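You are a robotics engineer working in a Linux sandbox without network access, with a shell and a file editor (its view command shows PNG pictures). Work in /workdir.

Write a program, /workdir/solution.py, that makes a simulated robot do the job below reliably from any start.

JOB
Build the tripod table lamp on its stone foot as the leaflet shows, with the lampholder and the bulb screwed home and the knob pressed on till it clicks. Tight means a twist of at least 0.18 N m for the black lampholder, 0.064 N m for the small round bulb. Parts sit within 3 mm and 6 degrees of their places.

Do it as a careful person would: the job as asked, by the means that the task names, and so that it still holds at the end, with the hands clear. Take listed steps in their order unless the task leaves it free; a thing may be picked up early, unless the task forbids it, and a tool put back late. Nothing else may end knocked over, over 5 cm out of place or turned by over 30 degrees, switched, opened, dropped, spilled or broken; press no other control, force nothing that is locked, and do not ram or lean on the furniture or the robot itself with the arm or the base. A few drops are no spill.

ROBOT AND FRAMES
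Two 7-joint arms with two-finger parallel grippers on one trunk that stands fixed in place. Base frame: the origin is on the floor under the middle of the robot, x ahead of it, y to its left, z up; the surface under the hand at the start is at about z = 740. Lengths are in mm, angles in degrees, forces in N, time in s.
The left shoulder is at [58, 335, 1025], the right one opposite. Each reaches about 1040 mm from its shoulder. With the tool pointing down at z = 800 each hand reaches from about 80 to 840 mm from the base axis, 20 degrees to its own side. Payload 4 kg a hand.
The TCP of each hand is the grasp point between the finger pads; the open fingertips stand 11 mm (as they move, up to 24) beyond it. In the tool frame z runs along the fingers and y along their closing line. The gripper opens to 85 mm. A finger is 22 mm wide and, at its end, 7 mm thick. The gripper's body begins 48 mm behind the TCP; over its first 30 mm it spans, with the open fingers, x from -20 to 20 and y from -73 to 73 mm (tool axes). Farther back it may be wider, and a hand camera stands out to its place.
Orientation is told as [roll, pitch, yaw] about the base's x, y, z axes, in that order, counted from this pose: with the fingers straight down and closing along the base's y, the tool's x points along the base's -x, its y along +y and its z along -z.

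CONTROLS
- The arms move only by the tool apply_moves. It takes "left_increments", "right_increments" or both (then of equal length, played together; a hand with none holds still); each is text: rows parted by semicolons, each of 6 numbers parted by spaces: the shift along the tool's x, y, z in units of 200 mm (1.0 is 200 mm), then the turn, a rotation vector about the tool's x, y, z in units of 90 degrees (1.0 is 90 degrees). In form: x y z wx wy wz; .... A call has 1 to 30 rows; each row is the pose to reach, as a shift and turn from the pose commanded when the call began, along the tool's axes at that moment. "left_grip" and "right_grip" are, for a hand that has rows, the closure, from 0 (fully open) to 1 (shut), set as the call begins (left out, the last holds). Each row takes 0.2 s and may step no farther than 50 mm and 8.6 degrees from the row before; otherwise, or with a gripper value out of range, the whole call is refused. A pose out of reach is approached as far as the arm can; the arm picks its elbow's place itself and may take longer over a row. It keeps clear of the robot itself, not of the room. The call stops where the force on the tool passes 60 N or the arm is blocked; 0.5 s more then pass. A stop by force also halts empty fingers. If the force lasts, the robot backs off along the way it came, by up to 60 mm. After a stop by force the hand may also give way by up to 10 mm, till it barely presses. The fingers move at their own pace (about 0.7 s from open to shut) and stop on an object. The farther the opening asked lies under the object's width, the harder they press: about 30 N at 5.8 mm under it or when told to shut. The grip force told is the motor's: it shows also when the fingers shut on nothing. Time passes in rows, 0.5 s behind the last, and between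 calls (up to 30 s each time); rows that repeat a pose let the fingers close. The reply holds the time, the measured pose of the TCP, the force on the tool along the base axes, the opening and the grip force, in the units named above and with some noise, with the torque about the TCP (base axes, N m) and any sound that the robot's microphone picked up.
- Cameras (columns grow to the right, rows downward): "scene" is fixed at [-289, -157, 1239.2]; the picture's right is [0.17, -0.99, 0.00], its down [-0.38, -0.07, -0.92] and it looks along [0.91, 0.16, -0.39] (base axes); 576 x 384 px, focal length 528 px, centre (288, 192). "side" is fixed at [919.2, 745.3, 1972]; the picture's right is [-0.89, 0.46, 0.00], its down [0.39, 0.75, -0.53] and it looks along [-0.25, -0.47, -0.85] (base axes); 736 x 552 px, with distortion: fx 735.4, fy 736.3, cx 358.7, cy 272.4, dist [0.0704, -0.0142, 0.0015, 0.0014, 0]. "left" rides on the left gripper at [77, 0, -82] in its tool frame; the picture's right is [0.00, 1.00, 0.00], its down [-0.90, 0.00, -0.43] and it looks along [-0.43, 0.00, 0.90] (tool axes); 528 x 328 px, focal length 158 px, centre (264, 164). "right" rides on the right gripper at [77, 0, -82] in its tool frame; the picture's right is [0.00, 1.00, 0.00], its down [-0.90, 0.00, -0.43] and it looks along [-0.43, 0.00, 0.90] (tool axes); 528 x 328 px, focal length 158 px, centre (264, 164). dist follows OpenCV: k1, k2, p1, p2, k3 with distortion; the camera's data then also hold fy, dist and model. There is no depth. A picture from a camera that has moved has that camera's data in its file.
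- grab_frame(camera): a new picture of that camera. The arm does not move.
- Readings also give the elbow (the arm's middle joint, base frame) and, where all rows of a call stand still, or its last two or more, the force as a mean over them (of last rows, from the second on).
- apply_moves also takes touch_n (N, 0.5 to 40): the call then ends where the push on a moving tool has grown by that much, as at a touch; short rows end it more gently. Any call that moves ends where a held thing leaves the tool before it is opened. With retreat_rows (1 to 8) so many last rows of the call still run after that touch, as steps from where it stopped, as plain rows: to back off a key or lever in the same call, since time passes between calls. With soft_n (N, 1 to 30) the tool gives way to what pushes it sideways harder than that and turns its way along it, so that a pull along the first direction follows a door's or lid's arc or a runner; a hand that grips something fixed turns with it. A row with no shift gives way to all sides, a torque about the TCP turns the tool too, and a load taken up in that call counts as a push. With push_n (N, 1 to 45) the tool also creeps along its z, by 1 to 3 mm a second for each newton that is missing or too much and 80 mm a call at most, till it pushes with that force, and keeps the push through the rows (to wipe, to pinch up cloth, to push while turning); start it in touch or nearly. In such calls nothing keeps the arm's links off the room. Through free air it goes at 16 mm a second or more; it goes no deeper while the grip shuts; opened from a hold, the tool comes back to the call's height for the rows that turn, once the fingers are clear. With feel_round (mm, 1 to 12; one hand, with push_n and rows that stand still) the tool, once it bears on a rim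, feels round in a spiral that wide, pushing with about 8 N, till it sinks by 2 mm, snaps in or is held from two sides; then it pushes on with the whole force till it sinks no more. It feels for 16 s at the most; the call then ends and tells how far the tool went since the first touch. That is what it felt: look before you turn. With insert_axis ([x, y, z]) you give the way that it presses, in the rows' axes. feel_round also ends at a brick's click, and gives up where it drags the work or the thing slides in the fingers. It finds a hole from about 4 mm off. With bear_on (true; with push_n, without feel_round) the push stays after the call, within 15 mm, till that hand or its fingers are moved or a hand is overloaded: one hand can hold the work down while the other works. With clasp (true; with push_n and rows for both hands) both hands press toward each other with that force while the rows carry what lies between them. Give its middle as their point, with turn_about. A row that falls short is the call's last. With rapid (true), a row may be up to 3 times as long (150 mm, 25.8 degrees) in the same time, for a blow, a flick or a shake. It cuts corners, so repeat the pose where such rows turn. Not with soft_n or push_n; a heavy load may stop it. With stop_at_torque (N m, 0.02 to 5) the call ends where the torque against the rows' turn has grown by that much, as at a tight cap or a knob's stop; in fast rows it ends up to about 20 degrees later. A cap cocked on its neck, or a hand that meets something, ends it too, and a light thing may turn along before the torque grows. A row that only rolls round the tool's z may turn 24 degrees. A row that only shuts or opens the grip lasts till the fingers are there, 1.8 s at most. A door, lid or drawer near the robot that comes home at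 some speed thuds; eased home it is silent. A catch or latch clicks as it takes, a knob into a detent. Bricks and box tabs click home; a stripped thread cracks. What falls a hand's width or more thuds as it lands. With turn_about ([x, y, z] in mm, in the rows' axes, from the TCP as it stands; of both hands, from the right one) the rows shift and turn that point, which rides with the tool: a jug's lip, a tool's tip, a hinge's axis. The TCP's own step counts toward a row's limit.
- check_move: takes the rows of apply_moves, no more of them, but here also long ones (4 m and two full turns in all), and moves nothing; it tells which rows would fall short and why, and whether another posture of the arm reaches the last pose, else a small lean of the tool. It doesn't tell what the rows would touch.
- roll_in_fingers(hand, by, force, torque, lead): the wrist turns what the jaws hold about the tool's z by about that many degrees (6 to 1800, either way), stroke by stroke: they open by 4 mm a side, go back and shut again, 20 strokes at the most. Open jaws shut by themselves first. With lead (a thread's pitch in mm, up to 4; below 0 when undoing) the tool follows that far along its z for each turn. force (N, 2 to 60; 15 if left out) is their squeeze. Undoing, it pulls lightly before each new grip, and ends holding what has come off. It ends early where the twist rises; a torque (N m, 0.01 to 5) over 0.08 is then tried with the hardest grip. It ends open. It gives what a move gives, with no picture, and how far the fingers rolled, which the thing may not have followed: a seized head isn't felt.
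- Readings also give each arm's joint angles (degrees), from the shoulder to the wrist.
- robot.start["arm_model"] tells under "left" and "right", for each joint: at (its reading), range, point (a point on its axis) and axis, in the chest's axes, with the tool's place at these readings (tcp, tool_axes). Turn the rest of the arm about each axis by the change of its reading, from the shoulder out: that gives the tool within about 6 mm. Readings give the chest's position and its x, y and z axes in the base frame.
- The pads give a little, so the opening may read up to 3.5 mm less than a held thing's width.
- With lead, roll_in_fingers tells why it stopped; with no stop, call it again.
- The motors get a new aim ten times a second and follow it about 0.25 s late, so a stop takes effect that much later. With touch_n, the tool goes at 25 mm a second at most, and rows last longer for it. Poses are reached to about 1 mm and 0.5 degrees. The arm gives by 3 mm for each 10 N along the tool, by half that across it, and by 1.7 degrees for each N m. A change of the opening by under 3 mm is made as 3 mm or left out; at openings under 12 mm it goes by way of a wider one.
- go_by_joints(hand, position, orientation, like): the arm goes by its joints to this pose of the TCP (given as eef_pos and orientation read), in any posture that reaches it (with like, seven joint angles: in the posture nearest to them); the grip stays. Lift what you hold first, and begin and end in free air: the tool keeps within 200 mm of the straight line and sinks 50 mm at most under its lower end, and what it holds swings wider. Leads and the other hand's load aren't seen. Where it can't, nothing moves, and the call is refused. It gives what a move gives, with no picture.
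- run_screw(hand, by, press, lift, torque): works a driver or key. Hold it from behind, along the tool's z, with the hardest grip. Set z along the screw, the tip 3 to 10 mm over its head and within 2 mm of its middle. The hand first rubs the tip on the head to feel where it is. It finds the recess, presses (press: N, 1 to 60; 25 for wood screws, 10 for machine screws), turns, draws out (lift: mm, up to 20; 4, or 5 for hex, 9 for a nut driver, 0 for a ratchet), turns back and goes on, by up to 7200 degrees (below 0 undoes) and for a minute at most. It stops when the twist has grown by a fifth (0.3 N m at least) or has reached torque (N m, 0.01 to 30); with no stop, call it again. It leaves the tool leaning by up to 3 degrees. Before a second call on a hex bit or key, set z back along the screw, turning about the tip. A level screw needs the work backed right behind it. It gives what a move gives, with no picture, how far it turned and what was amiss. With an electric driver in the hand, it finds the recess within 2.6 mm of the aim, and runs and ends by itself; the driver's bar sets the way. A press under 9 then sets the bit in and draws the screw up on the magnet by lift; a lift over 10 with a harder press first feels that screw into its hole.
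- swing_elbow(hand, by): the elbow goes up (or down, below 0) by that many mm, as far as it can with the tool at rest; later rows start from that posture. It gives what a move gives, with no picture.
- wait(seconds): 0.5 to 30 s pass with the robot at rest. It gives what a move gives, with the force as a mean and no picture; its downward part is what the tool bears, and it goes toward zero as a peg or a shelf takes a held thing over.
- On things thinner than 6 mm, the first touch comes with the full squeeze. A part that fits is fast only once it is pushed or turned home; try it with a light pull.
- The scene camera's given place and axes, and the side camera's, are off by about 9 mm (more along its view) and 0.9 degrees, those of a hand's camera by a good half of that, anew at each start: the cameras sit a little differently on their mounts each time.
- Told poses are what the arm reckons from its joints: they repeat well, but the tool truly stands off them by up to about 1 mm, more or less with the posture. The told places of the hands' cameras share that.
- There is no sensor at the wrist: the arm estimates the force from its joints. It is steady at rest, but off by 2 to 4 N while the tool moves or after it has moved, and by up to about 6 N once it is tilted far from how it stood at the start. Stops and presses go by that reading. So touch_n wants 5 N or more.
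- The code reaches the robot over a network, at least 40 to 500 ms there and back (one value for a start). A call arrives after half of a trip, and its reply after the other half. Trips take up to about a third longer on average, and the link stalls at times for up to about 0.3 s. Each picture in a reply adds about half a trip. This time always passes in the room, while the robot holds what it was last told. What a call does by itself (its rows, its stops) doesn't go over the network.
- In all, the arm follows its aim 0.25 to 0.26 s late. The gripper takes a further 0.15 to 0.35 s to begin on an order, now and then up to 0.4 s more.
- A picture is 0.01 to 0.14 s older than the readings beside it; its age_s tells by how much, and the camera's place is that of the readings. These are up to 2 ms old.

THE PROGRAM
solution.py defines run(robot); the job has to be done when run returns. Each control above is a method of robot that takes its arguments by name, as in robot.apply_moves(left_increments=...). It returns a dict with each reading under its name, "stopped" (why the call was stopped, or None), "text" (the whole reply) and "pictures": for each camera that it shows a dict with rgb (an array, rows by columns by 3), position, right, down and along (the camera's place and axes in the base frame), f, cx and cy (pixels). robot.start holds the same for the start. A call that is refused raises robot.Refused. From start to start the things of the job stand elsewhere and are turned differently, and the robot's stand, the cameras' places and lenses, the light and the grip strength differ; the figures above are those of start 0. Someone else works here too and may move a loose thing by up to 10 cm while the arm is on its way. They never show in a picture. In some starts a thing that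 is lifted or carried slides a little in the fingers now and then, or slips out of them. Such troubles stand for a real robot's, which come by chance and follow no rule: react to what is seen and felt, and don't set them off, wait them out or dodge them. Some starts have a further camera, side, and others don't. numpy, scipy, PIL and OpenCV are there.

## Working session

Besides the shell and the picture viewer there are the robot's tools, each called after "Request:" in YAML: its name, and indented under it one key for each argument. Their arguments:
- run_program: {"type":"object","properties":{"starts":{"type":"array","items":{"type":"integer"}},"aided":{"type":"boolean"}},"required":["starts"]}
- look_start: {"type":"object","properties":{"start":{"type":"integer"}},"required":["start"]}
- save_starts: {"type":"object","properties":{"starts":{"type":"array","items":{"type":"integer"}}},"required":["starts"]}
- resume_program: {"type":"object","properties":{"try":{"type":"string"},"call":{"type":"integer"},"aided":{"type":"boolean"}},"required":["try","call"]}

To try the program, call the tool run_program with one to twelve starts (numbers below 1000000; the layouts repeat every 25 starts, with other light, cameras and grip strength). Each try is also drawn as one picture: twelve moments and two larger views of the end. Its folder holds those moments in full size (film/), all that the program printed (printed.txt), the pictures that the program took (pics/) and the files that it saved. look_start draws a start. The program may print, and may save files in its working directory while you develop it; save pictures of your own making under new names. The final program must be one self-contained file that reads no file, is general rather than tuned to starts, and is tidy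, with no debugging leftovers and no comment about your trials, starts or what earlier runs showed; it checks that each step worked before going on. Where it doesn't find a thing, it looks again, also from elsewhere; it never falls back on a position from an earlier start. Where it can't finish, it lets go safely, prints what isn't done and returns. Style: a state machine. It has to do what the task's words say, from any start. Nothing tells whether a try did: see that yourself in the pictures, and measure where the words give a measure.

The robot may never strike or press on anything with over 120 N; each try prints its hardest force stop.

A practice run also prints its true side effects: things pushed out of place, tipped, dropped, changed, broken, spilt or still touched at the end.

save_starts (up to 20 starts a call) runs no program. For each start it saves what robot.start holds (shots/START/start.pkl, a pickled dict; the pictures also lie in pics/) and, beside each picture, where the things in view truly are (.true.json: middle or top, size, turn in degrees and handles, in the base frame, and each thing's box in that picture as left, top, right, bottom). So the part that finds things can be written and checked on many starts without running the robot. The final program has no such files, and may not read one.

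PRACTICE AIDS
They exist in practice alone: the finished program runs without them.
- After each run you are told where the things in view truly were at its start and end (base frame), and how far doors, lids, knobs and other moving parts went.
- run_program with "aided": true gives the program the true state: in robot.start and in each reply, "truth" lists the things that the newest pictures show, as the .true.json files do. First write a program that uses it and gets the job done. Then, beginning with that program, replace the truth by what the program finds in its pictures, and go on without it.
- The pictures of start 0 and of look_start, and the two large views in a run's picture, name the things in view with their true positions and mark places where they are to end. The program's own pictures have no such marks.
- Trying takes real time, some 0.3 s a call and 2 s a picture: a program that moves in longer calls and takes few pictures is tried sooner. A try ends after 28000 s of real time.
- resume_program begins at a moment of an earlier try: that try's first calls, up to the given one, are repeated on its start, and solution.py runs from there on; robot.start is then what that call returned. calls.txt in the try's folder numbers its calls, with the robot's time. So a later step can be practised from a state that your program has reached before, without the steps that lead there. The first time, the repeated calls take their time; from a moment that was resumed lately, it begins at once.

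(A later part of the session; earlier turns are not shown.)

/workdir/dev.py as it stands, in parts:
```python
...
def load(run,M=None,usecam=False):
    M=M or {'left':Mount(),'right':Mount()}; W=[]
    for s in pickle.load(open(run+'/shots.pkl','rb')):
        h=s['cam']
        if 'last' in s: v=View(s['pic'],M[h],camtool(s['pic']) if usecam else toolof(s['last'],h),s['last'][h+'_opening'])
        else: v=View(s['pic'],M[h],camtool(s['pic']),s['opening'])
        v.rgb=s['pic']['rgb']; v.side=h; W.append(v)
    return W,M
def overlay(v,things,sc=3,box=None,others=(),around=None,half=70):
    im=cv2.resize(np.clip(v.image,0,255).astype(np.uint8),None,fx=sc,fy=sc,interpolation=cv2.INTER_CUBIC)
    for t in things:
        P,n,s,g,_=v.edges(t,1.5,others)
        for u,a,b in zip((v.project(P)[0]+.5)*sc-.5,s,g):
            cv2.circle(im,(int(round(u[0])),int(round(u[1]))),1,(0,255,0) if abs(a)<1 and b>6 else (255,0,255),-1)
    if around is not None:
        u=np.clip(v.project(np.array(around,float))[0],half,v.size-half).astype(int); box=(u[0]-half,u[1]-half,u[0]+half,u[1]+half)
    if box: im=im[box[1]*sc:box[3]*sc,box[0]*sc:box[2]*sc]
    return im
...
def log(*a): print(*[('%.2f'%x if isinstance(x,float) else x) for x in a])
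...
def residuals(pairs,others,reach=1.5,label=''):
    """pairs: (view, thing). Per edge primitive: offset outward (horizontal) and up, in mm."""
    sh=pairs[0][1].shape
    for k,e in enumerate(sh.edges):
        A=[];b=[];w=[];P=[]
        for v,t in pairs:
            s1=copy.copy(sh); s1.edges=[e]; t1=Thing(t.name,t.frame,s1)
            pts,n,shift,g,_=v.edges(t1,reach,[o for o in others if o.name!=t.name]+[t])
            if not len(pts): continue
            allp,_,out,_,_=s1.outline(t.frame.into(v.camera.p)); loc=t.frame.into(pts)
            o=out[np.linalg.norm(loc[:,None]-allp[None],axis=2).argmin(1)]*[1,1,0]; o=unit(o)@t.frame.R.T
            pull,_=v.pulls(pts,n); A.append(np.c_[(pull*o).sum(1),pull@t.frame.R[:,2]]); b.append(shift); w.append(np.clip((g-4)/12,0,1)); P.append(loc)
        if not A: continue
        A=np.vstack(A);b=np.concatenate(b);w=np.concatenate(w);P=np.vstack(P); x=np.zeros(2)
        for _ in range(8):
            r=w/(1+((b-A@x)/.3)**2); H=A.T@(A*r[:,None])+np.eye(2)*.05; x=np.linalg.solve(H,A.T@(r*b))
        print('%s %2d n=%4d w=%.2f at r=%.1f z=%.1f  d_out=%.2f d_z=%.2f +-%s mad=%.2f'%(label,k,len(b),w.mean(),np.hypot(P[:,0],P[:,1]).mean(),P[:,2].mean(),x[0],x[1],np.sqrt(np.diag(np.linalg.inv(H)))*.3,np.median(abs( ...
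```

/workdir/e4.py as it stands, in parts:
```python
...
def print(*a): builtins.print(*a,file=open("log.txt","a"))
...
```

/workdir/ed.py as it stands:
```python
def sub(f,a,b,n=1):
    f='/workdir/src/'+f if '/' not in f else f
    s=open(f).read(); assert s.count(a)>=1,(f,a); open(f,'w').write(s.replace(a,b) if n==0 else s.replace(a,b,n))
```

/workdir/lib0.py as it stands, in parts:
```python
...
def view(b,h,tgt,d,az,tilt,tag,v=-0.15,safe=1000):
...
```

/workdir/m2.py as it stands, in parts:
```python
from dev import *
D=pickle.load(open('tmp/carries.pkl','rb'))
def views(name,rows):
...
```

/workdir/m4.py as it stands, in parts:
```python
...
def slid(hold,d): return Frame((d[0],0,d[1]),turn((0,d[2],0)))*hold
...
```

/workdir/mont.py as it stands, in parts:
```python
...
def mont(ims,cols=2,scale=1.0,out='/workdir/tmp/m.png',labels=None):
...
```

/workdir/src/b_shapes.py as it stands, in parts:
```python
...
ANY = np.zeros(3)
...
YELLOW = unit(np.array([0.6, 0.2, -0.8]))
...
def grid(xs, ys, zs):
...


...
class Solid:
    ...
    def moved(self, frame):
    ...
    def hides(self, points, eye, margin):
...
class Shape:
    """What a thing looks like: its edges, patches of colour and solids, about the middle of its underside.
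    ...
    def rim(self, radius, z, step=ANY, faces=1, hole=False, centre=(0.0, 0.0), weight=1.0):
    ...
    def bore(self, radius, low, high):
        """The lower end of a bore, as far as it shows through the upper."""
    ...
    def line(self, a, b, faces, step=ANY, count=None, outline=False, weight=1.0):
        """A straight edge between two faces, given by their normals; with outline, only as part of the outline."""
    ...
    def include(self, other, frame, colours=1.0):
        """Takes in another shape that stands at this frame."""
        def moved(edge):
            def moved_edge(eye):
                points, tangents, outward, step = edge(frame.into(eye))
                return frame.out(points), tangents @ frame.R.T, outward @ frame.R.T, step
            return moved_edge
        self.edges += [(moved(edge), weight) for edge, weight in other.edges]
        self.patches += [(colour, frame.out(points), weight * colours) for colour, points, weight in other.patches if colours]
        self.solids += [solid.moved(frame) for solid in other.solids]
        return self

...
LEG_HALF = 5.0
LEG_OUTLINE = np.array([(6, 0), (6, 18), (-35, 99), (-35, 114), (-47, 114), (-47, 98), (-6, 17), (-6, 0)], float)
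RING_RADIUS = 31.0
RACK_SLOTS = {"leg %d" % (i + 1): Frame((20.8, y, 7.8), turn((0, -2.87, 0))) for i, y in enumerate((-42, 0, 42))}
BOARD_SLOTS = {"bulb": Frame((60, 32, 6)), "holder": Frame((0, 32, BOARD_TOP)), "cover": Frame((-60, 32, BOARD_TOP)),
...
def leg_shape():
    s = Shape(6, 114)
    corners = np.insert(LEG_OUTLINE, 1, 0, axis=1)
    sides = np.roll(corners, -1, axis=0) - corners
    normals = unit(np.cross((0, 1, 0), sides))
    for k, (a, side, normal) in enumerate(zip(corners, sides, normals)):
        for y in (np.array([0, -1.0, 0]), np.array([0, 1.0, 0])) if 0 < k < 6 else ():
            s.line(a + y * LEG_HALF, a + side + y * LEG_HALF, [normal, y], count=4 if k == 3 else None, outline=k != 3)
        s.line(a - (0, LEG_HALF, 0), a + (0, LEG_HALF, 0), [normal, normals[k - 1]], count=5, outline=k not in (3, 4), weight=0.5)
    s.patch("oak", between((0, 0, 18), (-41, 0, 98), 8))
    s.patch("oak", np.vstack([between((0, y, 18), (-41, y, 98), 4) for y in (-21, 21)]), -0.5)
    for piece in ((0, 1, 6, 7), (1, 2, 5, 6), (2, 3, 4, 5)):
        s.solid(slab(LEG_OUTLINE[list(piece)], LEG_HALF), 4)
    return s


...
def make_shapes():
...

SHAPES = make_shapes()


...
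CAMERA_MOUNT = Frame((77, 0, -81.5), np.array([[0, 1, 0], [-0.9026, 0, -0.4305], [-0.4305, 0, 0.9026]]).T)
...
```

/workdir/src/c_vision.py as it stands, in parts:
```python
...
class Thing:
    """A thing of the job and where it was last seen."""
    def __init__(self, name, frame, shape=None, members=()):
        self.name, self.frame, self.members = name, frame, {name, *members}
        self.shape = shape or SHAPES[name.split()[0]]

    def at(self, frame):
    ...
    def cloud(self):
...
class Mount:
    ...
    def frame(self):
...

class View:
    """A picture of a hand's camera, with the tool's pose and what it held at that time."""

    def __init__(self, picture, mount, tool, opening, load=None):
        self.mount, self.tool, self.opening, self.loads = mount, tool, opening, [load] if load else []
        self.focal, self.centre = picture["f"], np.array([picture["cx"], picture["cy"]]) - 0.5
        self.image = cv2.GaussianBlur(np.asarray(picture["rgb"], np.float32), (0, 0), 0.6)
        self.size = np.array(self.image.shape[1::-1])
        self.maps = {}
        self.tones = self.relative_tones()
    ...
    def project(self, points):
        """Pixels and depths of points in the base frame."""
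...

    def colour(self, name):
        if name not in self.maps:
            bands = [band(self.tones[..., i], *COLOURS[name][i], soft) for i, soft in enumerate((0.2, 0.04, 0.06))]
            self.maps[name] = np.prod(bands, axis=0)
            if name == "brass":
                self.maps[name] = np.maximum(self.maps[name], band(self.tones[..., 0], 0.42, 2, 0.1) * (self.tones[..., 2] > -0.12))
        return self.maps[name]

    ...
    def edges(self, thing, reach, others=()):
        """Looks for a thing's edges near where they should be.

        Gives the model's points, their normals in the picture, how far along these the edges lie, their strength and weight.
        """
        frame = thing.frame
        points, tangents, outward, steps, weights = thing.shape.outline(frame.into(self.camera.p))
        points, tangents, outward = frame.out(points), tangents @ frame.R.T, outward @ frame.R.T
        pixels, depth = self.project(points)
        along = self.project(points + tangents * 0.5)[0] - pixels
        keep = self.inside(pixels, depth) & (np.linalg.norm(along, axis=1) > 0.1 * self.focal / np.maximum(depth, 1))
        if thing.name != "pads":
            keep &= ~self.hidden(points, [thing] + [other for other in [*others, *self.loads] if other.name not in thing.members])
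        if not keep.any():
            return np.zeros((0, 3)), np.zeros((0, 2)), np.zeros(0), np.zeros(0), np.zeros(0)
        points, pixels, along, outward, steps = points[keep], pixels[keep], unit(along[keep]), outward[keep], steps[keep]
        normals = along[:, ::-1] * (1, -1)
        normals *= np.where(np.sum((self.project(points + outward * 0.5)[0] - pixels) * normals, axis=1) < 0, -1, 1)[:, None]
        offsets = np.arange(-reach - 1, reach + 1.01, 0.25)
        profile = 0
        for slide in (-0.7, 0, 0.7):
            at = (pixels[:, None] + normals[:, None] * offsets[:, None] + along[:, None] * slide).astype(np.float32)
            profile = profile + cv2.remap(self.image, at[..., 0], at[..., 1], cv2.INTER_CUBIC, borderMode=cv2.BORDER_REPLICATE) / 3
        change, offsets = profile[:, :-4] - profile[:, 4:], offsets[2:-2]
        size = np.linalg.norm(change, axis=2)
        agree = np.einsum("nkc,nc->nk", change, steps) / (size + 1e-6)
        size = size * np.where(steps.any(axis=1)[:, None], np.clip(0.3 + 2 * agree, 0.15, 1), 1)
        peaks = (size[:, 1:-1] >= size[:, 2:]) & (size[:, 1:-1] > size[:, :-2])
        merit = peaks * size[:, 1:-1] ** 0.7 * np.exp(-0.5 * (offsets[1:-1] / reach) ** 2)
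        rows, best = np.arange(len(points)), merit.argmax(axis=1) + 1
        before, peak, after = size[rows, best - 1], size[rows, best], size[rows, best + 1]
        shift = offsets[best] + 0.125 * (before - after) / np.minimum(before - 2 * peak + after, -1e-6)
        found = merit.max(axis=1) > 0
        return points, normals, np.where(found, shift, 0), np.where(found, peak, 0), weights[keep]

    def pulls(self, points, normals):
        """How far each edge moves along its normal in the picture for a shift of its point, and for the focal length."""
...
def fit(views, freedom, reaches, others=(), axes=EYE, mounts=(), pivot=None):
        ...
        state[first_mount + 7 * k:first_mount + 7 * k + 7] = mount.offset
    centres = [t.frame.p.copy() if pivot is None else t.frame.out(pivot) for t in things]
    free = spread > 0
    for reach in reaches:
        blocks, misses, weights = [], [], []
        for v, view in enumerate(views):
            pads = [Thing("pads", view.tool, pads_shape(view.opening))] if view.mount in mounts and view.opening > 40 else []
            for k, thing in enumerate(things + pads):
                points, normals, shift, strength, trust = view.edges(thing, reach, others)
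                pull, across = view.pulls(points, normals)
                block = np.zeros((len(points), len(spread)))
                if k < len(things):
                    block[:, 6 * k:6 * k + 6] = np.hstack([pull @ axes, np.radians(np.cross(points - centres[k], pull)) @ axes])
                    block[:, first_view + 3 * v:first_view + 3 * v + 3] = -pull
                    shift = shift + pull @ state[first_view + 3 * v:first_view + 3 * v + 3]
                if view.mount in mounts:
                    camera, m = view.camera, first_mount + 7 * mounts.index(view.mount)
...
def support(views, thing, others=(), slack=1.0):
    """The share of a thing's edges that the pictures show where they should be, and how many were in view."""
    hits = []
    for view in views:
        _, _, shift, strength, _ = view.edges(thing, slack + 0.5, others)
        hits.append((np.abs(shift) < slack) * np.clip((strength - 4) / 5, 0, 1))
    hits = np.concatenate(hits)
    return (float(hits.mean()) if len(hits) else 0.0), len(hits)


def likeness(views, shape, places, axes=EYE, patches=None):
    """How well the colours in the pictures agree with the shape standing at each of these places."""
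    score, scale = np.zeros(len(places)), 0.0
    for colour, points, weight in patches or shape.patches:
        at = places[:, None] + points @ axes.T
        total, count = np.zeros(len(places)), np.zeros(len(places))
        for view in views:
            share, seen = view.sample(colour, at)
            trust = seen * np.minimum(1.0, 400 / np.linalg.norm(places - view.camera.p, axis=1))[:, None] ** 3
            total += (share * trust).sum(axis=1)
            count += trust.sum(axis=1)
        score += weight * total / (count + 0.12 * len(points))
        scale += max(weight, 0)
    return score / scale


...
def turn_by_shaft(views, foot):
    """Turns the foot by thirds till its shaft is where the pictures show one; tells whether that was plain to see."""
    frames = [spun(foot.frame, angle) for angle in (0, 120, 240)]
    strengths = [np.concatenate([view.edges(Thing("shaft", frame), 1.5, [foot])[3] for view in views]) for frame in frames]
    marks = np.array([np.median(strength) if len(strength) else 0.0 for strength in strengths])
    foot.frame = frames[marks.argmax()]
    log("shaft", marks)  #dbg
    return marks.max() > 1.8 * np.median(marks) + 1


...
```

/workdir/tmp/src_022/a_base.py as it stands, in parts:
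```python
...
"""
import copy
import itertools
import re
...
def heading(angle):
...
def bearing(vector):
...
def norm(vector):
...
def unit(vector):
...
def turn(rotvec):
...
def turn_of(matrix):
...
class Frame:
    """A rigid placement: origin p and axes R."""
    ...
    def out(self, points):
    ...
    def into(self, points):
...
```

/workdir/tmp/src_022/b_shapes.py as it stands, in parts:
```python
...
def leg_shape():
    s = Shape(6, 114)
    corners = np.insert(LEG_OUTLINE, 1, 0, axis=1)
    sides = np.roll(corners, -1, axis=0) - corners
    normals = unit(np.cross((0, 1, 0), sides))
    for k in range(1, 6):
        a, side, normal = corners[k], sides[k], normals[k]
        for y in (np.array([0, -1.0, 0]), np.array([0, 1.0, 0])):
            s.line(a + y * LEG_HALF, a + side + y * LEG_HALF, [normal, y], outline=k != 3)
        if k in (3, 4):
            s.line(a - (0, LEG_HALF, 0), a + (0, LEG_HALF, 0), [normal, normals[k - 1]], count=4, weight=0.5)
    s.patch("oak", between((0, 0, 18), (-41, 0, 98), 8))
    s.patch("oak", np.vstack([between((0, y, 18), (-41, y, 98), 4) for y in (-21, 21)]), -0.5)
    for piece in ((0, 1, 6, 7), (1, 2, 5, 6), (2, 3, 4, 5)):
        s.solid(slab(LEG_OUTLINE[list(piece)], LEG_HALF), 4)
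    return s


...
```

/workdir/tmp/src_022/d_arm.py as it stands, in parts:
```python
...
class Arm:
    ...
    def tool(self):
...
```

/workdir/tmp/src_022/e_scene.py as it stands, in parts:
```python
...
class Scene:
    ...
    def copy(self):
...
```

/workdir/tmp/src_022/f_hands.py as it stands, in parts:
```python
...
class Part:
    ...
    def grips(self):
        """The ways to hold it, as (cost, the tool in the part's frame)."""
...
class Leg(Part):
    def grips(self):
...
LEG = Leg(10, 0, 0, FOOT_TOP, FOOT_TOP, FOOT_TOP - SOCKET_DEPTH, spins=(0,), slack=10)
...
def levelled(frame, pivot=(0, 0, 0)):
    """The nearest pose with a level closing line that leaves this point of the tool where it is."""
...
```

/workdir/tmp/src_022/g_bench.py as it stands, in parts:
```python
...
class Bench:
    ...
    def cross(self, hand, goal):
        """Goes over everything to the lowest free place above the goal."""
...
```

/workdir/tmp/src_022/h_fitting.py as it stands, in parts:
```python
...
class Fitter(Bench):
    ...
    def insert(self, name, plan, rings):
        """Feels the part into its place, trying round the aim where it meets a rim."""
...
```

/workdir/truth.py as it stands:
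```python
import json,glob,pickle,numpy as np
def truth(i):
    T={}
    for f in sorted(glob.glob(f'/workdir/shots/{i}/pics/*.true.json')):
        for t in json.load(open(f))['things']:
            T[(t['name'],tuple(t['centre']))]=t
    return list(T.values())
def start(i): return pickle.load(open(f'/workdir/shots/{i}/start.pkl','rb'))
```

```bash
cd /workdir && cat > m7.py <<'EOF'
from dev import *
for cost,g in LEG.grips():
    P=levelled(g); cam=g*CAMERA_MOUNT; L=cam.into(np.insert(LEG_OUTLINE,1,0,axis=1)); v=L[:,1]/L[:,2]*158
    if abs(P.azimuth)>90: print('az180 lean %d at'%P.tilt,g.p,cost,'knee beyond head: %.1f px;  tip beyond front: %.1f'%(v[1]-max(v[2],v[3]),min(v[4],v[5])-v[7]))
EOF
python3 m7.py; grep -h "===== leg" runs/02[0-3]*/log.txt | awk '{print $6,$7}' | sort | uniq -c
```

```text
az180 lean 14 at [-22.62  -0.    96.61] 3 knee beyond head: -5.7 px;  tip beyond front: -8.8
az180 lean 14 at [-27.62  -0.   105.61] 5 knee beyond head: -5.8 px;  tip beyond front: -6.9
az180 lean 14 at [-31.62  -0.   115.61] 8 knee beyond head: -4.8 px;  tip beyond front: -6.1
az180 lean 7 at [-24.41  -0.    96.96] 4 knee beyond head: -22.4 px;  tip beyond front: 5.0
az180 lean 7 at [-29.41  -0.   105.96] 6 knee beyond head: -20.0 px;  tip beyond front: 5.2
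az180 lean 7 at [-33.41  -0.   115.96] 9 knee beyond head: -16.9 px;  tip beyond front: 4.4
az180 lean 25 at [-20.48  -0.    95.83] 4 knee beyond head: 15.7 px;  tip beyond front: -25.5
az180 lean 25 at [-25.48  -0.   104.83] 6 knee beyond head: 12.6 px;  tip beyond front: -21.6
az180 lean 25 at [-29.48  -0.   114.83] 9 knee beyond head: 11.1 px;  tip beyond front: -19.1
az180 lean 0 at [-26.     0.    97.05] 6 knee beyond head: -36.5 px;  tip beyond front: 17.6
az180 lean 0 at [-31.     0.   106.05] 8 knee beyond head: -31.9 px;  tip beyond front: 16.0
az180 lean 0 at [-35.     0.   116.05] 11 knee beyond head: -27.1 px;  tip beyond front: 13.7
az180 lean 35 at [-18.51  -0.    94.69] 8 knee beyond head: 36.9 px;  tip beyond front: -44.4
az180 lean 35 at [-23.51  -0.   103.69] 10 knee beyond head: 31.5 px;  tip beyond front: -37.7
az180 lean 35 at [-27.51  -0.   113.69] 13 knee beyond head: 27.7 px;  tip beyond front: -32.8
az180 lean -10 at [-28.27   0.    96.86] 11 knee beyond head: -55.5 px;  tip beyond front: 36.0
az180 lean -10 at [-33.27   0.   105.86] 13 knee beyond head: -48.1 px;  tip beyond front: 31.7
az180 lean -10 at [-37.27   0.   115.86] 16 knee beyond head: -41.2 px;  tip beyond front: 27.4
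az180 lean -20 at [-30.46   0.    96.27] 15 knee beyond head: -72.7 px;  tip beyond front: 54.7
az180 lean -20 at [-35.46   0.   105.27] 17 knee beyond head: -63.2 px;  tip beyond front: 47.9
az180 lean -20 at [-39.46   0.   115.27] 20 knee beyond head: -54.6 px;  tip beyond front: 41.6
      2 -15.00 0.00
     11 -25.00 0.00
      5 15.00 180.00
     12 25.00 180.00
      1 35.00 180.00
      3 7.00 180.00
```

```bash
cd /workdir && cp tmp/src_022/b_shapes.py src/b_shapes.py && python3 - <<'EOF'
from ed import sub
sub('b_shapes.py','''SHAPES = make_shapes()
''','''def held_edges():
    """Edges that show only while a part is in the fingers."""
    more = {name: Shape(0, 0).bore(*bore) for name, bore in
            (("cover", (13.7, 0, 32)), ("bead", (4.5, 0, 16)), ("sleeve", (4.5, 0, 16)), ("shade", (73.5, 0, 95)))}
    more["bulb"], more["leg"] = Shape(0, 0).rim(6.6, 1.5, faces=-1), Shape(0, 0)
    for k in (0, 1, 5, 7):
        corner, across = LEG_CORNERS[k], (0, LEG_HALF, 0)
        more["leg"].line(corner - across, corner + across, LEG_NORMALS[[k - 1, k]], ANY if k == 5 else YELLOW, 5, outline=True)
    return more


SHAPES, HELD_EDGES = make_shapes(), held_edges()
''')
sub('b_shapes.py','''RING_RADIUS = 31.0
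''','''LEG_CORNERS = np.insert(LEG_OUTLINE, 1, 0, axis=1)
LEG_SIDES = np.roll(LEG_CORNERS, -1, axis=0) - LEG_CORNERS
LEG_NORMALS = unit(np.cross((0, 1, 0), LEG_SIDES))
RING_RADIUS = 31.0
''')
sub('b_shapes.py','''    corners = np.insert(LEG_OUTLINE, 1, 0, axis=1)
    sides = np.roll(corners, -1, axis=0) - corners
    normals = unit(np.cross((0, 1, 0), sides))
    for k in range(1, 6):
        a, side, normal = corners[k], sides[k], normals[k]
        for y in (np.array([0, -1.0, 0]), np.array([0, 1.0, 0])):
            s.line(a + y * LEG_HALF, a + side + y * LEG_HALF, [normal, y], outline=k != 3)
        if k in (3, 4):
            s.line(a - (0, LEG_HALF, 0), a + (0, LEG_HALF, 0), [normal, normals[k - 1]], count=4, weight=0.5)
''','''    for k in range(1, 6):
        a, side, normal = LEG_CORNERS[k], LEG_SIDES[k], LEG_NORMALS[k]
        for y in (np.array([0, -1.0, 0]), np.array([0, 1.0, 0])):
            s.line(a + y * LEG_HALF, a + side + y * LEG_HALF, [normal, y], count=3 if k == 3 else None, outline=k != 3)
        if k in (3, 4):
            s.line(a - (0, LEG_HALF, 0), a + (0, LEG_HALF, 0), LEG_NORMALS[[k - 1, k]], count=4, weight=0.5)
''')
sub('c_vision.py','''        self.shape = shape or SHAPES[name.split()[0]]
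''','''        self.kind = name.split()[0]
        self.shape = shape or SHAPES[self.kind]
''')
sub('c_vision.py','''        Gives the model's points, their normals in the picture, how far along these the edges lie, their strength and weight.
''','''        Gives the model's points, their normals in the picture, how far along these the edges lie, their strength,
        their weight and their steps in colour.
''')
sub('c_vision.py','''            return np.zeros((0, 3)), np.zeros((0, 2)), np.zeros(0), np.zeros(0), np.zeros(0)
''','''            return Edges(points[keep], pixels[keep], depth[keep], depth[keep], weights[keep], steps[keep])
''')
sub('c_vision.py','''        """Looks for a thing's edges near where they should be.

        Gives the model's points, their normals in the picture, how far along these the edges lie, their strength,
        their weight and their steps in colour.
        """
''','''        """Looks for a thing's edges near where they should be."""
''')
sub('c_vision.py','''        return points, normals, np.where(found, shift, 0), np.where(found, peak, 0), weights[keep]
''','''        return Edges(points, normals, np.where(found, shift, 0), np.where(found, peak, 0), weights[keep], steps)
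''')
sub('c_vision.py','''class View:
''','''# Points on a thing's edges: their normals in the picture, how far along these an edge was found, and how strong it is.
Edges = collections.namedtuple("Edges", "points normals shift strength weight step")


class View:
''')
sub('a_base.py','import copy\n','import collections\nimport copy\n')
sub('c_vision.py','''            at = (pixels[:, None] + normals[:, None] * offsets[:, None] + along[:, None] * slide).astype(np.float32)
            profile = profile + cv2.remap(self.image, at[..., 0], at[..., 1], cv2.INTER_CUBIC, borderMode=cv2.BORDER_REPLICATE) / 3
''','''            profile = profile + self.rgb_at(pixels[:, None] + normals[:, None] * offsets[:, None] + along[:, None] * slide) / 3
''')
sub('c_vision.py','''    def colour(self, name):
''','''    def rgb_at(self, pixels):
        return cv2.remap(self.image, pixels.astype(np.float32), None, cv2.INTER_CUBIC, borderMode=cv2.BORDER_REPLICATE)

    def colour(self, name):
''')
sub('c_vision.py','points, normals, shift, strength, trust = view.edges(thing, reach, others)','points, normals, shift, strength, trust, _ = view.edges(thing, reach, others)')
sub('c_vision.py','''        _, _, shift, strength, _ = view.edges(thing, slack + 0.5, others)
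        hits.append((np.abs(shift) < slack) * np.clip((strength - 4) / 5, 0, 1))
''','''        edges = view.edges(thing, slack + 0.5, others)
        hits.append((np.abs(edges.shift) < slack) * np.clip((edges.strength - 4) / 5, 0, 1))
''')
sub('c_vision.py','1.5, [foot])[3] for view','1.5, [foot]).strength for view')
sub('c_vision.py','''def likeness(views''','''SLIDES = grid(np.arange(-6, 6.1, 0.5), np.arange(-8, 12.1), np.arange(-10, 10.1))
SLIDE_SPREAD = np.array([2.5, 4.0, 4.0])


def swung(points, angles):
    """The points turned about y by each of these angles."""
    c, s, (x, y, z) = np.cos(np.radians(angles)), np.sin(np.radians(angles)), np.moveaxis(points, -1, 0)
    return np.stack(np.broadcast_arrays(x * c + z * s, y, z * c - x * s), axis=-1)


class Imprint:
    """The edges of a held part just as the hand's own camera first saw them, to tell later how it has slid.

    A slide is a shift along the tool's x and z, and a turn about its closing line.
    """

    def __init__(self, view, load):
        self.shape = copy.copy(load.shape).include(HELD_EDGES.get(load.kind, Shape(0, 0)), Frame())
        edges = view.edges(Thing(load.name, load.frame, self.shape), 2.0)
        pull, sure = view.pulls(edges.points, edges.normals)[0], np.clip((edges.strength - 4) / 6, 0, 1)
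        self.points = load.frame.into(edges.points + pull * (sure * edges.shift / np.sum(pull ** 2, axis=1))[:, None])
        self.normals, self.yellow = edges.normals, edges.step @ YELLOW > 0.9
        self.weights = np.where(self.yellow, 4.0, 0.4 + 0.6 * sure)

    def scores(self, view, hold, slides, touch):
        shifts, angles = np.insert(slides[:, None, :2], 1, 0, axis=2), slides[:, 2:]
        pixels = view.project(view.tool.out(swung(hold.out(self.points), angles) + shifts))[0]
        rgb = np.array([view.rgb_at(pixels + self.normals * k) for k in (-1.5, -0.5, 0.5, 1.5)])
        inner, edge, outer = np.linalg.norm(np.diff(rgb, axis=0), axis=-1)
        centred = np.exp(-0.8 * ((outer - inner) / (edge + 3)) ** 2) * np.clip(2 * edge / (inner + outer + 1e-3), 0, 1) ** 2
        evidence = centred * edge / (edge + 8)
        eyes = hold.into(swung(view.mount.frame.p - shifts, -angles))[:, 0]
        for k in np.flatnonzero(self.yellow):
            yellowness = np.log((rgb[::3, :, k, :2].mean(axis=-1) + 4) / (rgb[::3, :, k, 2] + 4))
            evidence[:, k] *= np.clip((yellowness[0] - yellowness[1]) / 0.06, 0, 1)
            evidence[:, k] *= ~self.shape.solids[-1].hides(eyes, self.points[k], 1.0)
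        scores = 40 * evidence @ self.weights / self.weights.sum() - 0.5 * np.sum((slides / SLIDE_SPREAD) ** 2, axis=1)
        if touch:
            misses = touch[0].out(swung(hold.p, angles) + shifts)[:, 0, 2] - touch[1]
            scores -= np.minimum(0.5 * (misses / 1.2) ** 2, 4.5)
        return scores

    def slide(self, view, hold, touch=None):
        """The likeliest slide from this hold, and by how much it beats none. A touch is a tool pose and the part's height in it."""
        best = np.zeros(3)
        for steps in (SLIDES, *(grid(*[np.linspace(-size, size, 9)] * 3) for size in (1.1, 0.4))):
            scores = self.scores(view, hold, best + steps, touch)
            best = best + steps[scores.argmax()]
        return Frame((best[0], 0, best[1]), turn((0, best[2], 0))), scores.max() - self.scores(view, hold, np.zeros((1, 3)), touch)[0]


def likeness(views''')
sub('b_shapes.py','''        self.edges += [(moved(edge), weight) for edge, weight in other.edges]
''','''        self.edges = self.edges + [(moved(edge), weight) for edge, weight in other.edges]
''')
EOF
sed -i 's/P,n,s,g,_=v.edges/P,n,s,g,_,_=v.edges/; s/pts,n,shift,g,_=v.edges/pts,n,shift,g,_,_=v.edges/' dev.py
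cat > m8.py <<'EOF'
from m2 import *
def describe(v,h):
    sh=v.loads[0].shape; mid=(sh.cloud.min(0)+sh.cloud.max(0))/2; az=heading(bearing(v.tool.R[:,1])+90)
    m=(v.tool*h).out(mid)-(v.tool*v.hold).out(mid); b=(v.tool*h).p-(v.tool*v.hold).p
    return m@az,m[2],turn_of(h.R@v.hold.R.T)[1],b@az
for run,name,rows in D:
    if not re.match(sys.argv[1],run) or not re.match(sys.argv[2],name) or len(rows)<3: continue
    V=views(name,rows[:11]); t=time.time(); M=Imprint(V[1],V[1].loads[0]); l1='';l2=''; h=V[1].hold; slid=False
    t0=np.mean([v.tr for v in V[:2]],0) if V[0].tr else None
    for v in V[2:]:
        v.hold=V[1].hold; d,m=M.slide(v,h)
        if m>(2.5 if slid else 6): h=d*h; slid=True
        x=describe(v,h); l1+=('%3.0f %2.0f b%4.1f %2d|'%(*x[1:],m))
        if v.tr: l2+='%3.0f %2.0f (%2.0f)    |'%tuple((np.array(v.tr)-t0)[[1,2,0]])
    if slid or (l2 and np.abs(np.array([v.tr for v in V if v.tr])-t0).max()>1.7):
        print('%6s %-6s'%(run,name),l1); 
        if l2: print(' '*13,l2)
print((time.time()-t)/len(V))
EOF
time python3 m8.py '' ''
```

```text
   103 tube     0  0 b 0.0  0|  0  0 b 0.0  0|  0  0 b 0.0  0|  0  0 b 0.0  0| -1  1 b-0.3  8| -1  1 b-0.3  0| -1  1 b-0.3  0| -1  1 b-0.3  1| -1  1 b-0.3  1|
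                0  0 ( 0)    |  0  0 ( 0)    | -0  0 ( 0)    |  0  0 ( 1)    | -0  1 (-1)    | -0  1 ( 0)    |  0  1 (-1)    | -1  1 (-1)    |  0  1 (-1)    |
   103 shade   -5  0 b-0.2 17| -5  0 b-0.3  0| -5  0 b-0.2  0| -5  0 b-0.2  0| -5  0 b-0.2  0| -5  0 b-0.2  1| -5  0 b-0.2  0| -5  0 b-0.2  0| -5  0 b-0.2  0|
               -5  0 (-0)    | -6  0 (-0)    | -5  0 (-1)    | -6  0 ( 0)    | -5  0 (-0)    | -5  0 (-0)    | -6  0 (-0)    | -5  0 ( 0)    | -5  0 ( 0)    |
   103 leg 1    0  0 b 0.0  2| -0 -0 b-0.8  7| -0 -0 b-0.8  1| -4 -2 b-4.2 17| -4 -2 b-4.2  2| -4 -2 b-4.2  0| -4 -2 b-4.2  0| -4 -2 b-4.2  0| -8 -3 b-6.6  4|
                0  0 (-0)    | -0  0 ( 0)    |  0  0 ( 0)    | -4 -3 (-1)    | -3 -3 (-1)    | -3 -3 (-1)    | -4 -3 (-1)    | -4 -3 (-1)    | -7 -2 (-3)    |
   103 leg 3    0  0 b 0.0  1| -1 -0 b-1.0  6| -1 -0 b-1.0  0| -1 -0 b-1.0  0| -1 -0 b-1.0  0| -1 -0 b-1.0  0| -1 -0 b-1.0  0| -1 -0 b-1.0  0| -0  0 b-0.0  6|
               -0  0 ( 1)    |  0  0 ( 0)    | -0  0 ( 0)    | -0  0 ( 0)    | -0  0 ( 0)    | -0  0 (-0)    |  0  0 ( 0)    | -0  0 (-0)    |  0  0 ( 1)    |
   103 bead     0  0 b 0.0  0|  0  0 b 0.0  1|  0  0 b 0.0  5|  2  3 b-0.5 12|  1 -0 b-0.7  2|  1 -0 b-0.7  0|  1 -0 b-0.7  0|  1 -0 b-0.7  0|  1 -0 b-0.7  0|
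               -0  0 ( 0)    | -0  0 ( 0)    |  0  0 ( 1)    |  0  1 (-0)    |  0  1 (-1)    |  0  1 ( 0)    |  0  1 (-0)    |  1  1 (-1)    | -0  1 (-0)    |
   103 sleeve   0  0 b 0.0  1|  0  0 b 0.0  0|  0  0 b 0.0  1|  0  0 b 0.0  0|  0 -1 b-0.8 14|  0 -1 b-0.8  1|  0 -1 b-0.8  1|  0 -1 b-0.8  0|  0 -1 b-0.8  1|
                0  0 (-0)    |  0  0 (-0)    | -1  0 (-0)    |  0  0 ( 0)    |  1 -1 (-1)    |  1 -1 (-1)    |  0  0 (-1)    |  1 -1 (-1)    |  0 -1 (-1)    |
   108 knob     0  0 b 0.0  1|  0  0 b 0.0  1|  0  0 b 0.0  3|  0  0 b 0.0  0|  0  0 b 0.0  4|  0  0 b 0.0  1|  0  0 b 0.0  2|  0  0 b 0.0  0|  0  0 b 0.0  2|
                0  2 (-0)    |  0  2 ( 0)    |  1  2 (-0)    | -0  2 ( 0)    |  0  2 (-1)    | -0  2 (-0)    |  1  2 (-1)    | -0  4 (-0)    | -0  4 ( 0)    |
   108 bead     2  3 b-0.3 19|  2  3 b-0.3  0|  3  4 b-1.1 23|  3  4 b-1.1  0|  3  4 b-1.1  1|  3  4 b-1.1  0|  3  4 b-1.1  1|  3  4 b-1.1  0|  3  4 b-1.1  0|
                1  4 (-2)    |  1  3 (-1)    |  3  5 (-3)    |  3  5 (-1)    |  3  5 (-3)    |  3  5 (-3)    |  3  6 (-3)    |  3  5 (-2)    |  3  5 (-2)    |
   108 cup      0  0 b 0.0  0|  0  0 b 0.0  1|  0  0 b 0.0  0|  0  0 b 0.0  0|  0  1 b-0.4 12|  0  1 b-0.4  0|  0  1 b-0.4  0|  0  1 b-0.4  0| -2 -1 b-1.0  5|
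               -0  0 ( 1)    |  0  0 ( 1)    |  0  0 ( 0)    |  0  0 (-0)    |  0  0 (-1)    | -1  1 (-0)    | -0  0 ( 0)    | -0  1 (-1)    | -3  2 (-1)    |
   108 cover    0  0 b 0.0  1|  0  0 b 0.0  0|  0  0 b 0.0  1|  1  1 b-0.2  6|  3 -0 b-1.3 11|  3 -0 b-1.3  0|  3 -0 b-1.4  0|  3 -0 b-1.3  0|  3 -0 b-1.4  0|
                0  1 ( 0)    | -0  0 ( 1)    |  0  0 (-0)    |  1  1 (-0)    |  2  1 (-1)    |  2  1 (-2)    |  3  1 (-1)    |  2  1 (-2)    |  3  1 (-1)    |
   108 shade   -6  0 b 0.2 14| -6  0 b 0.2  0| -6  0 b 0.2  0|
               -6  0 ( 0)    | -6  0 (-0)    | -6  0 ( 1)    |
   112 cup      0  0 b 0.0  0|  0  0 b 0.0  0| -1  1 b 0.2  8| -1  1 b 0.2  0| -1  1 b 0.2  0| -1  1 b 0.2  0| -1  1 b 0.2  0| -1  1 b 0.2  0| -1  1 b 0.2  1|
               -0  0 (-0)    | -0  0 (-0)    | -3  2 (-0)    | -3  2 (-0)    | -3  2 (-1)    | -3  2 (-0)    | -3  2 ( 0)    | -3  2 (-1)    | -3  2 (-0)    |
   112 cover    0  0 b 0.0  1|  0  0 b 0.0  0|  0  0 b 0.0  0|  2  1 b-0.9  9|  2  1 b-0.9  1|  2  1 b-0.9  1|  2  1 b-0.9  0|  4  4 b-1.6 12|  4  4 b-1.6  0|
                0  0 (-0)    |  0  0 (-0)    |  0  0 (-0)    |  2  2 (-1)    |  2  2 (-1)    |  3  2 (-1)    |  2  2 (-1)    |  4  4 (-3)    |  4  4 (-3)    |
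   112 leg 1   -2  2 b 3.4 21| -3  5 b11.6  4| -3  2 b 2.8  4| -3  2 b 2.8  0| -3  2 b 2.8  0| -3  6 b13.1  8| -3  2 b 3.0 19| -3  2 b 3.0  2| -3  5 b11.5  5|
               -2 -2 ( 0)    | -2 -3 ( 0)    | -2 -3 ( 0)    | -2 -2 ( 1)    | -2 -3 ( 1)    | -3 -2 ( 0)    | -2 -3 ( 1)    | -2 -3 ( 1)    | -2 -3 ( 1)    |
   112 leg 3    0  0 b 0.0  1|  0  0 b 0.0  0|  0  0 b 0.0  0|  0 -5 b-10.1  7| -1  0 b-0.0 18| -1  0 b 0.0  0| -1  0 b 0.0  0| -1  0 b 0.0  0|  1 -1 b-2.1 13|
                0  0 ( 0)    |  0  0 ( 0)    |  0  0 ( 0)    |  0  0 ( 0)    | -0  0 ( 0)    |  0  0 ( 0)    | -1  0 ( 0)    |  0  0 (-0)    |  0  0 (-0)    |
   112 bead     0  0 b 0.0  3|  0  0 b 0.0  2|  0  0 b 0.0  2|  0  0 b 0.0  1|  0  0 b 0.0  2|  0  0 b 0.0  2|  2  2 b-0.2 18|  2  2 b-0.2  0|  2  2 b-0.2  1|
                0  0 (-0)    |  1  0 ( 0)    |  0  0 ( 0)    |  1  0 ( 0)    | -0  0 (-0)    |  1  0 ( 0)    |  1  1 (-0)    |  0  1 (-1)    |  1  1 ( 0)    |
   117 shade   -0  1 b-0.7 14| -0  1 b-1.4 13|  0  1 b-1.4  0|  0  1 b-1.4  0| -0  1 b-1.4  0| -0  1 b-1.4  0| -0  1 b-1.4  0| -0  1 b-1.4  0| -0  1 b-1.4  0|
               -0  1 (-1)    | -0  1 (-2)    | -0  1 (-2)    |  0  1 (-2)    | -0  1 (-2)    | -0  1 (-2)    | -0  1 (-2)    | -0  1 (-2)    | -0  1 (-2)    |
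   117 leg 1   -3  2 b 2.9 21| -8  2 b 2.0  3| -8  2 b 2.0  2| -6  2 b 1.7  4| -6  2 b 1.7  0| -6  2 b 1.7  0| -6  2 b 1.7  0| -6  2 b 1.7  0| -6  2 b 1.7  0|
               -3 -2 ( 1)    | -2 -2 ( 1)    | -2 -3 ( 1)    | -3 -2 ( 1)    | -3 -2 ( 1)    | -2 -3 ( 1)    | -3 -2 ( 1)    | -3 -3 ( 1)    | -2 -3 ( 0)    |
   117 leg 3    1  3 b 5.0 19|  1  2 b 3.4  6|  2  3 b 5.4 15|  2  3 b 5.4  1|  2  3 b 5.4  0|  2  3 b 5.4  0|  2  3 b 5.4  0|  2  3 b 5.4  0| -1  2 b 3.8  3|
               -3 -3 ( 1)    | -3 -3 ( 1)    | -3 -2 ( 1)    | -3 -3 ( 0)    | -3 -3 ( 1)    | -3 -3 ( 1)    | -3 -2 (-0)    | -3 -2 ( 1)    | -3 -2 ( 1)    |
   117 cup      0  0 b 0.0  2|  0  0 b 0.0  1|  0  0 b 0.0  2|  0  0 b 0.0  2|  0  0 b 0.0  3|  0  0 b 0.0  2|  0  0 b 0.0  3| -2 -1 b-1.1 11| -2 -6 b-2.1  3|
               -0  0 (-1)    | -0  0 ( 0)    | -1  4 (-2)    | -2  4 (-0)    | -1  4 (-1)    | -2  4 (-1)    | -2  4 (-1)    | -3  7 (-2)    | -3  7 (-1)    |
   117 tube     0  0 b 0.0  0|  0  0 b 0.0  0| -5  3 b 1.6 10| -5  3 b 1.7  0| -5  3 b 1.6  0| -5  3 b 1.7  0| -5  3 b 1.6  0| -5  3 b 1.6  0|-10  6 b 3.0  6|
                0  0 (-0)    | -0  0 (-1)    | -4  3 (-1)    | -4  3 (-1)    | -5  3 (-1)    | -4  4 (-1)    | -5  3 (-1)    | -4  3 (-1)    |-10  6 (-2)    |
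22_109 leg 3   -1  2 b 3.5  8|
22_100 leg 1   -0 -0 b-2.0  6|
22_103 leg 1    0  0 b 0.0  5| -4  1 b 3.0 17| -2  4 b11.3  5| -5 -1 b-0.2 12| -4 -1 b 0.8  6| -2  3 b 9.0  2| -4 -1 b 0.8 13| -3  0 b 2.3 12|-10 -2 b-5.7 16|
22_108 tube     0  0 b 0.0  0|  0  0 b 0.0  2| -0 -4 b-5.9  6| -0 -4 b-5.9  0| -3 -1 b-3.3 10| -3 -1 b-3.3  0| -3 -1 b-3.3  0| -5 -0 b-3.9  9| -7  4 b 1.6 11|
22_112 leg 2    0  0 b 0.0  0| -3 -3 b-1.0 14| -3 -3 b-1.0  0| -3 -3 b-1.0  0| -2 -3 b-4.1  1| -2 -3 b-4.1  1| -3 -0 b 1.9 13| -8 -3 b-5.3 17| -8 -3 b-5.4  0|
22_117 collar   0  0 b 0.0  1| -1 -1 b-1.1 10| -1 -1 b-1.1  0| -1 -1 b-1.1  0| -1 -1 b-1.1  0| -1 -1 b-1.1  0| -1 -1 b-1.1  0| -1 -1 b-1.1  1| -1 -1 b-1.1  1|
0.06221144849603826
real	1m0.134s
user	1m21.445s
sys	0m4.414s
```

```bash
cd /workdir && cat > m9.py <<'EOF'
from m2 import *
import matplotlib; matplotlib.use('Agg')
EOF
python3 m9.py 2>&1 | tail -1; cat > m9.py <<'EOF'
from m2 import *
ims=[];L=[]
for run,name,ks in (('112','leg 1',(1,2,3,4,7,10)),('112','leg 3',(1,2,4,5,6,10)),('117','leg 3',(1,2,3,4,5,10)),('108','leg 1',(1,2,3,4,5,7))):
    rows=[r for a,b,r in D if a==run and b==name][0]; V=views(name,[rows[k] for k in ks])
    for k,v in zip(ks,V):
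        t=v.loads[0]; c=v.project(t.frame.out([(6,0,18)]))[0][0]; h=20; sc=8; ci=c.astype(int)
        a=np.clip(v.rgb*1.3,0,255).astype(np.uint8)[ci[1]-h:ci[1]+h,ci[0]-8:ci[0]+8]
        im=cv2.resize(a,None,fx=sc,fy=sc,interpolation=cv2.INTER_CUBIC); pl=np.full((2*h*sc,128,3),255,np.uint8)
        y=v.tones[ci[1]-h:ci[1]+h,ci[0]-2:ci[0]+3].mean(1)
        for ch,col,s in ((2,(255,0,0),160),(1,(0,160,0),320),(0,(0,0,255),40)):
            cv2.polylines(pl,[np.c_[50+y[:,ch]*s+(40 if ch==0 else 0),(np.arange(2*h)+.5)*sc].astype(np.int32)],False,col)
        cv2.line(pl,(50,0),(50,400),(200,200,200)); r=int((c[1]-ci[1]+h+.5)*sc); cv2.line(pl,(0,r),(128,r),(200,200,200))
        ims.append(np.hstack([im,pl])); L.append('%s %s %d'%(run,name,k))
mont(ims,6,1,labels=L)
EOF
python3 m9.py
```

```text
ModuleNotFoundError: No module named 'matplotlib'
```

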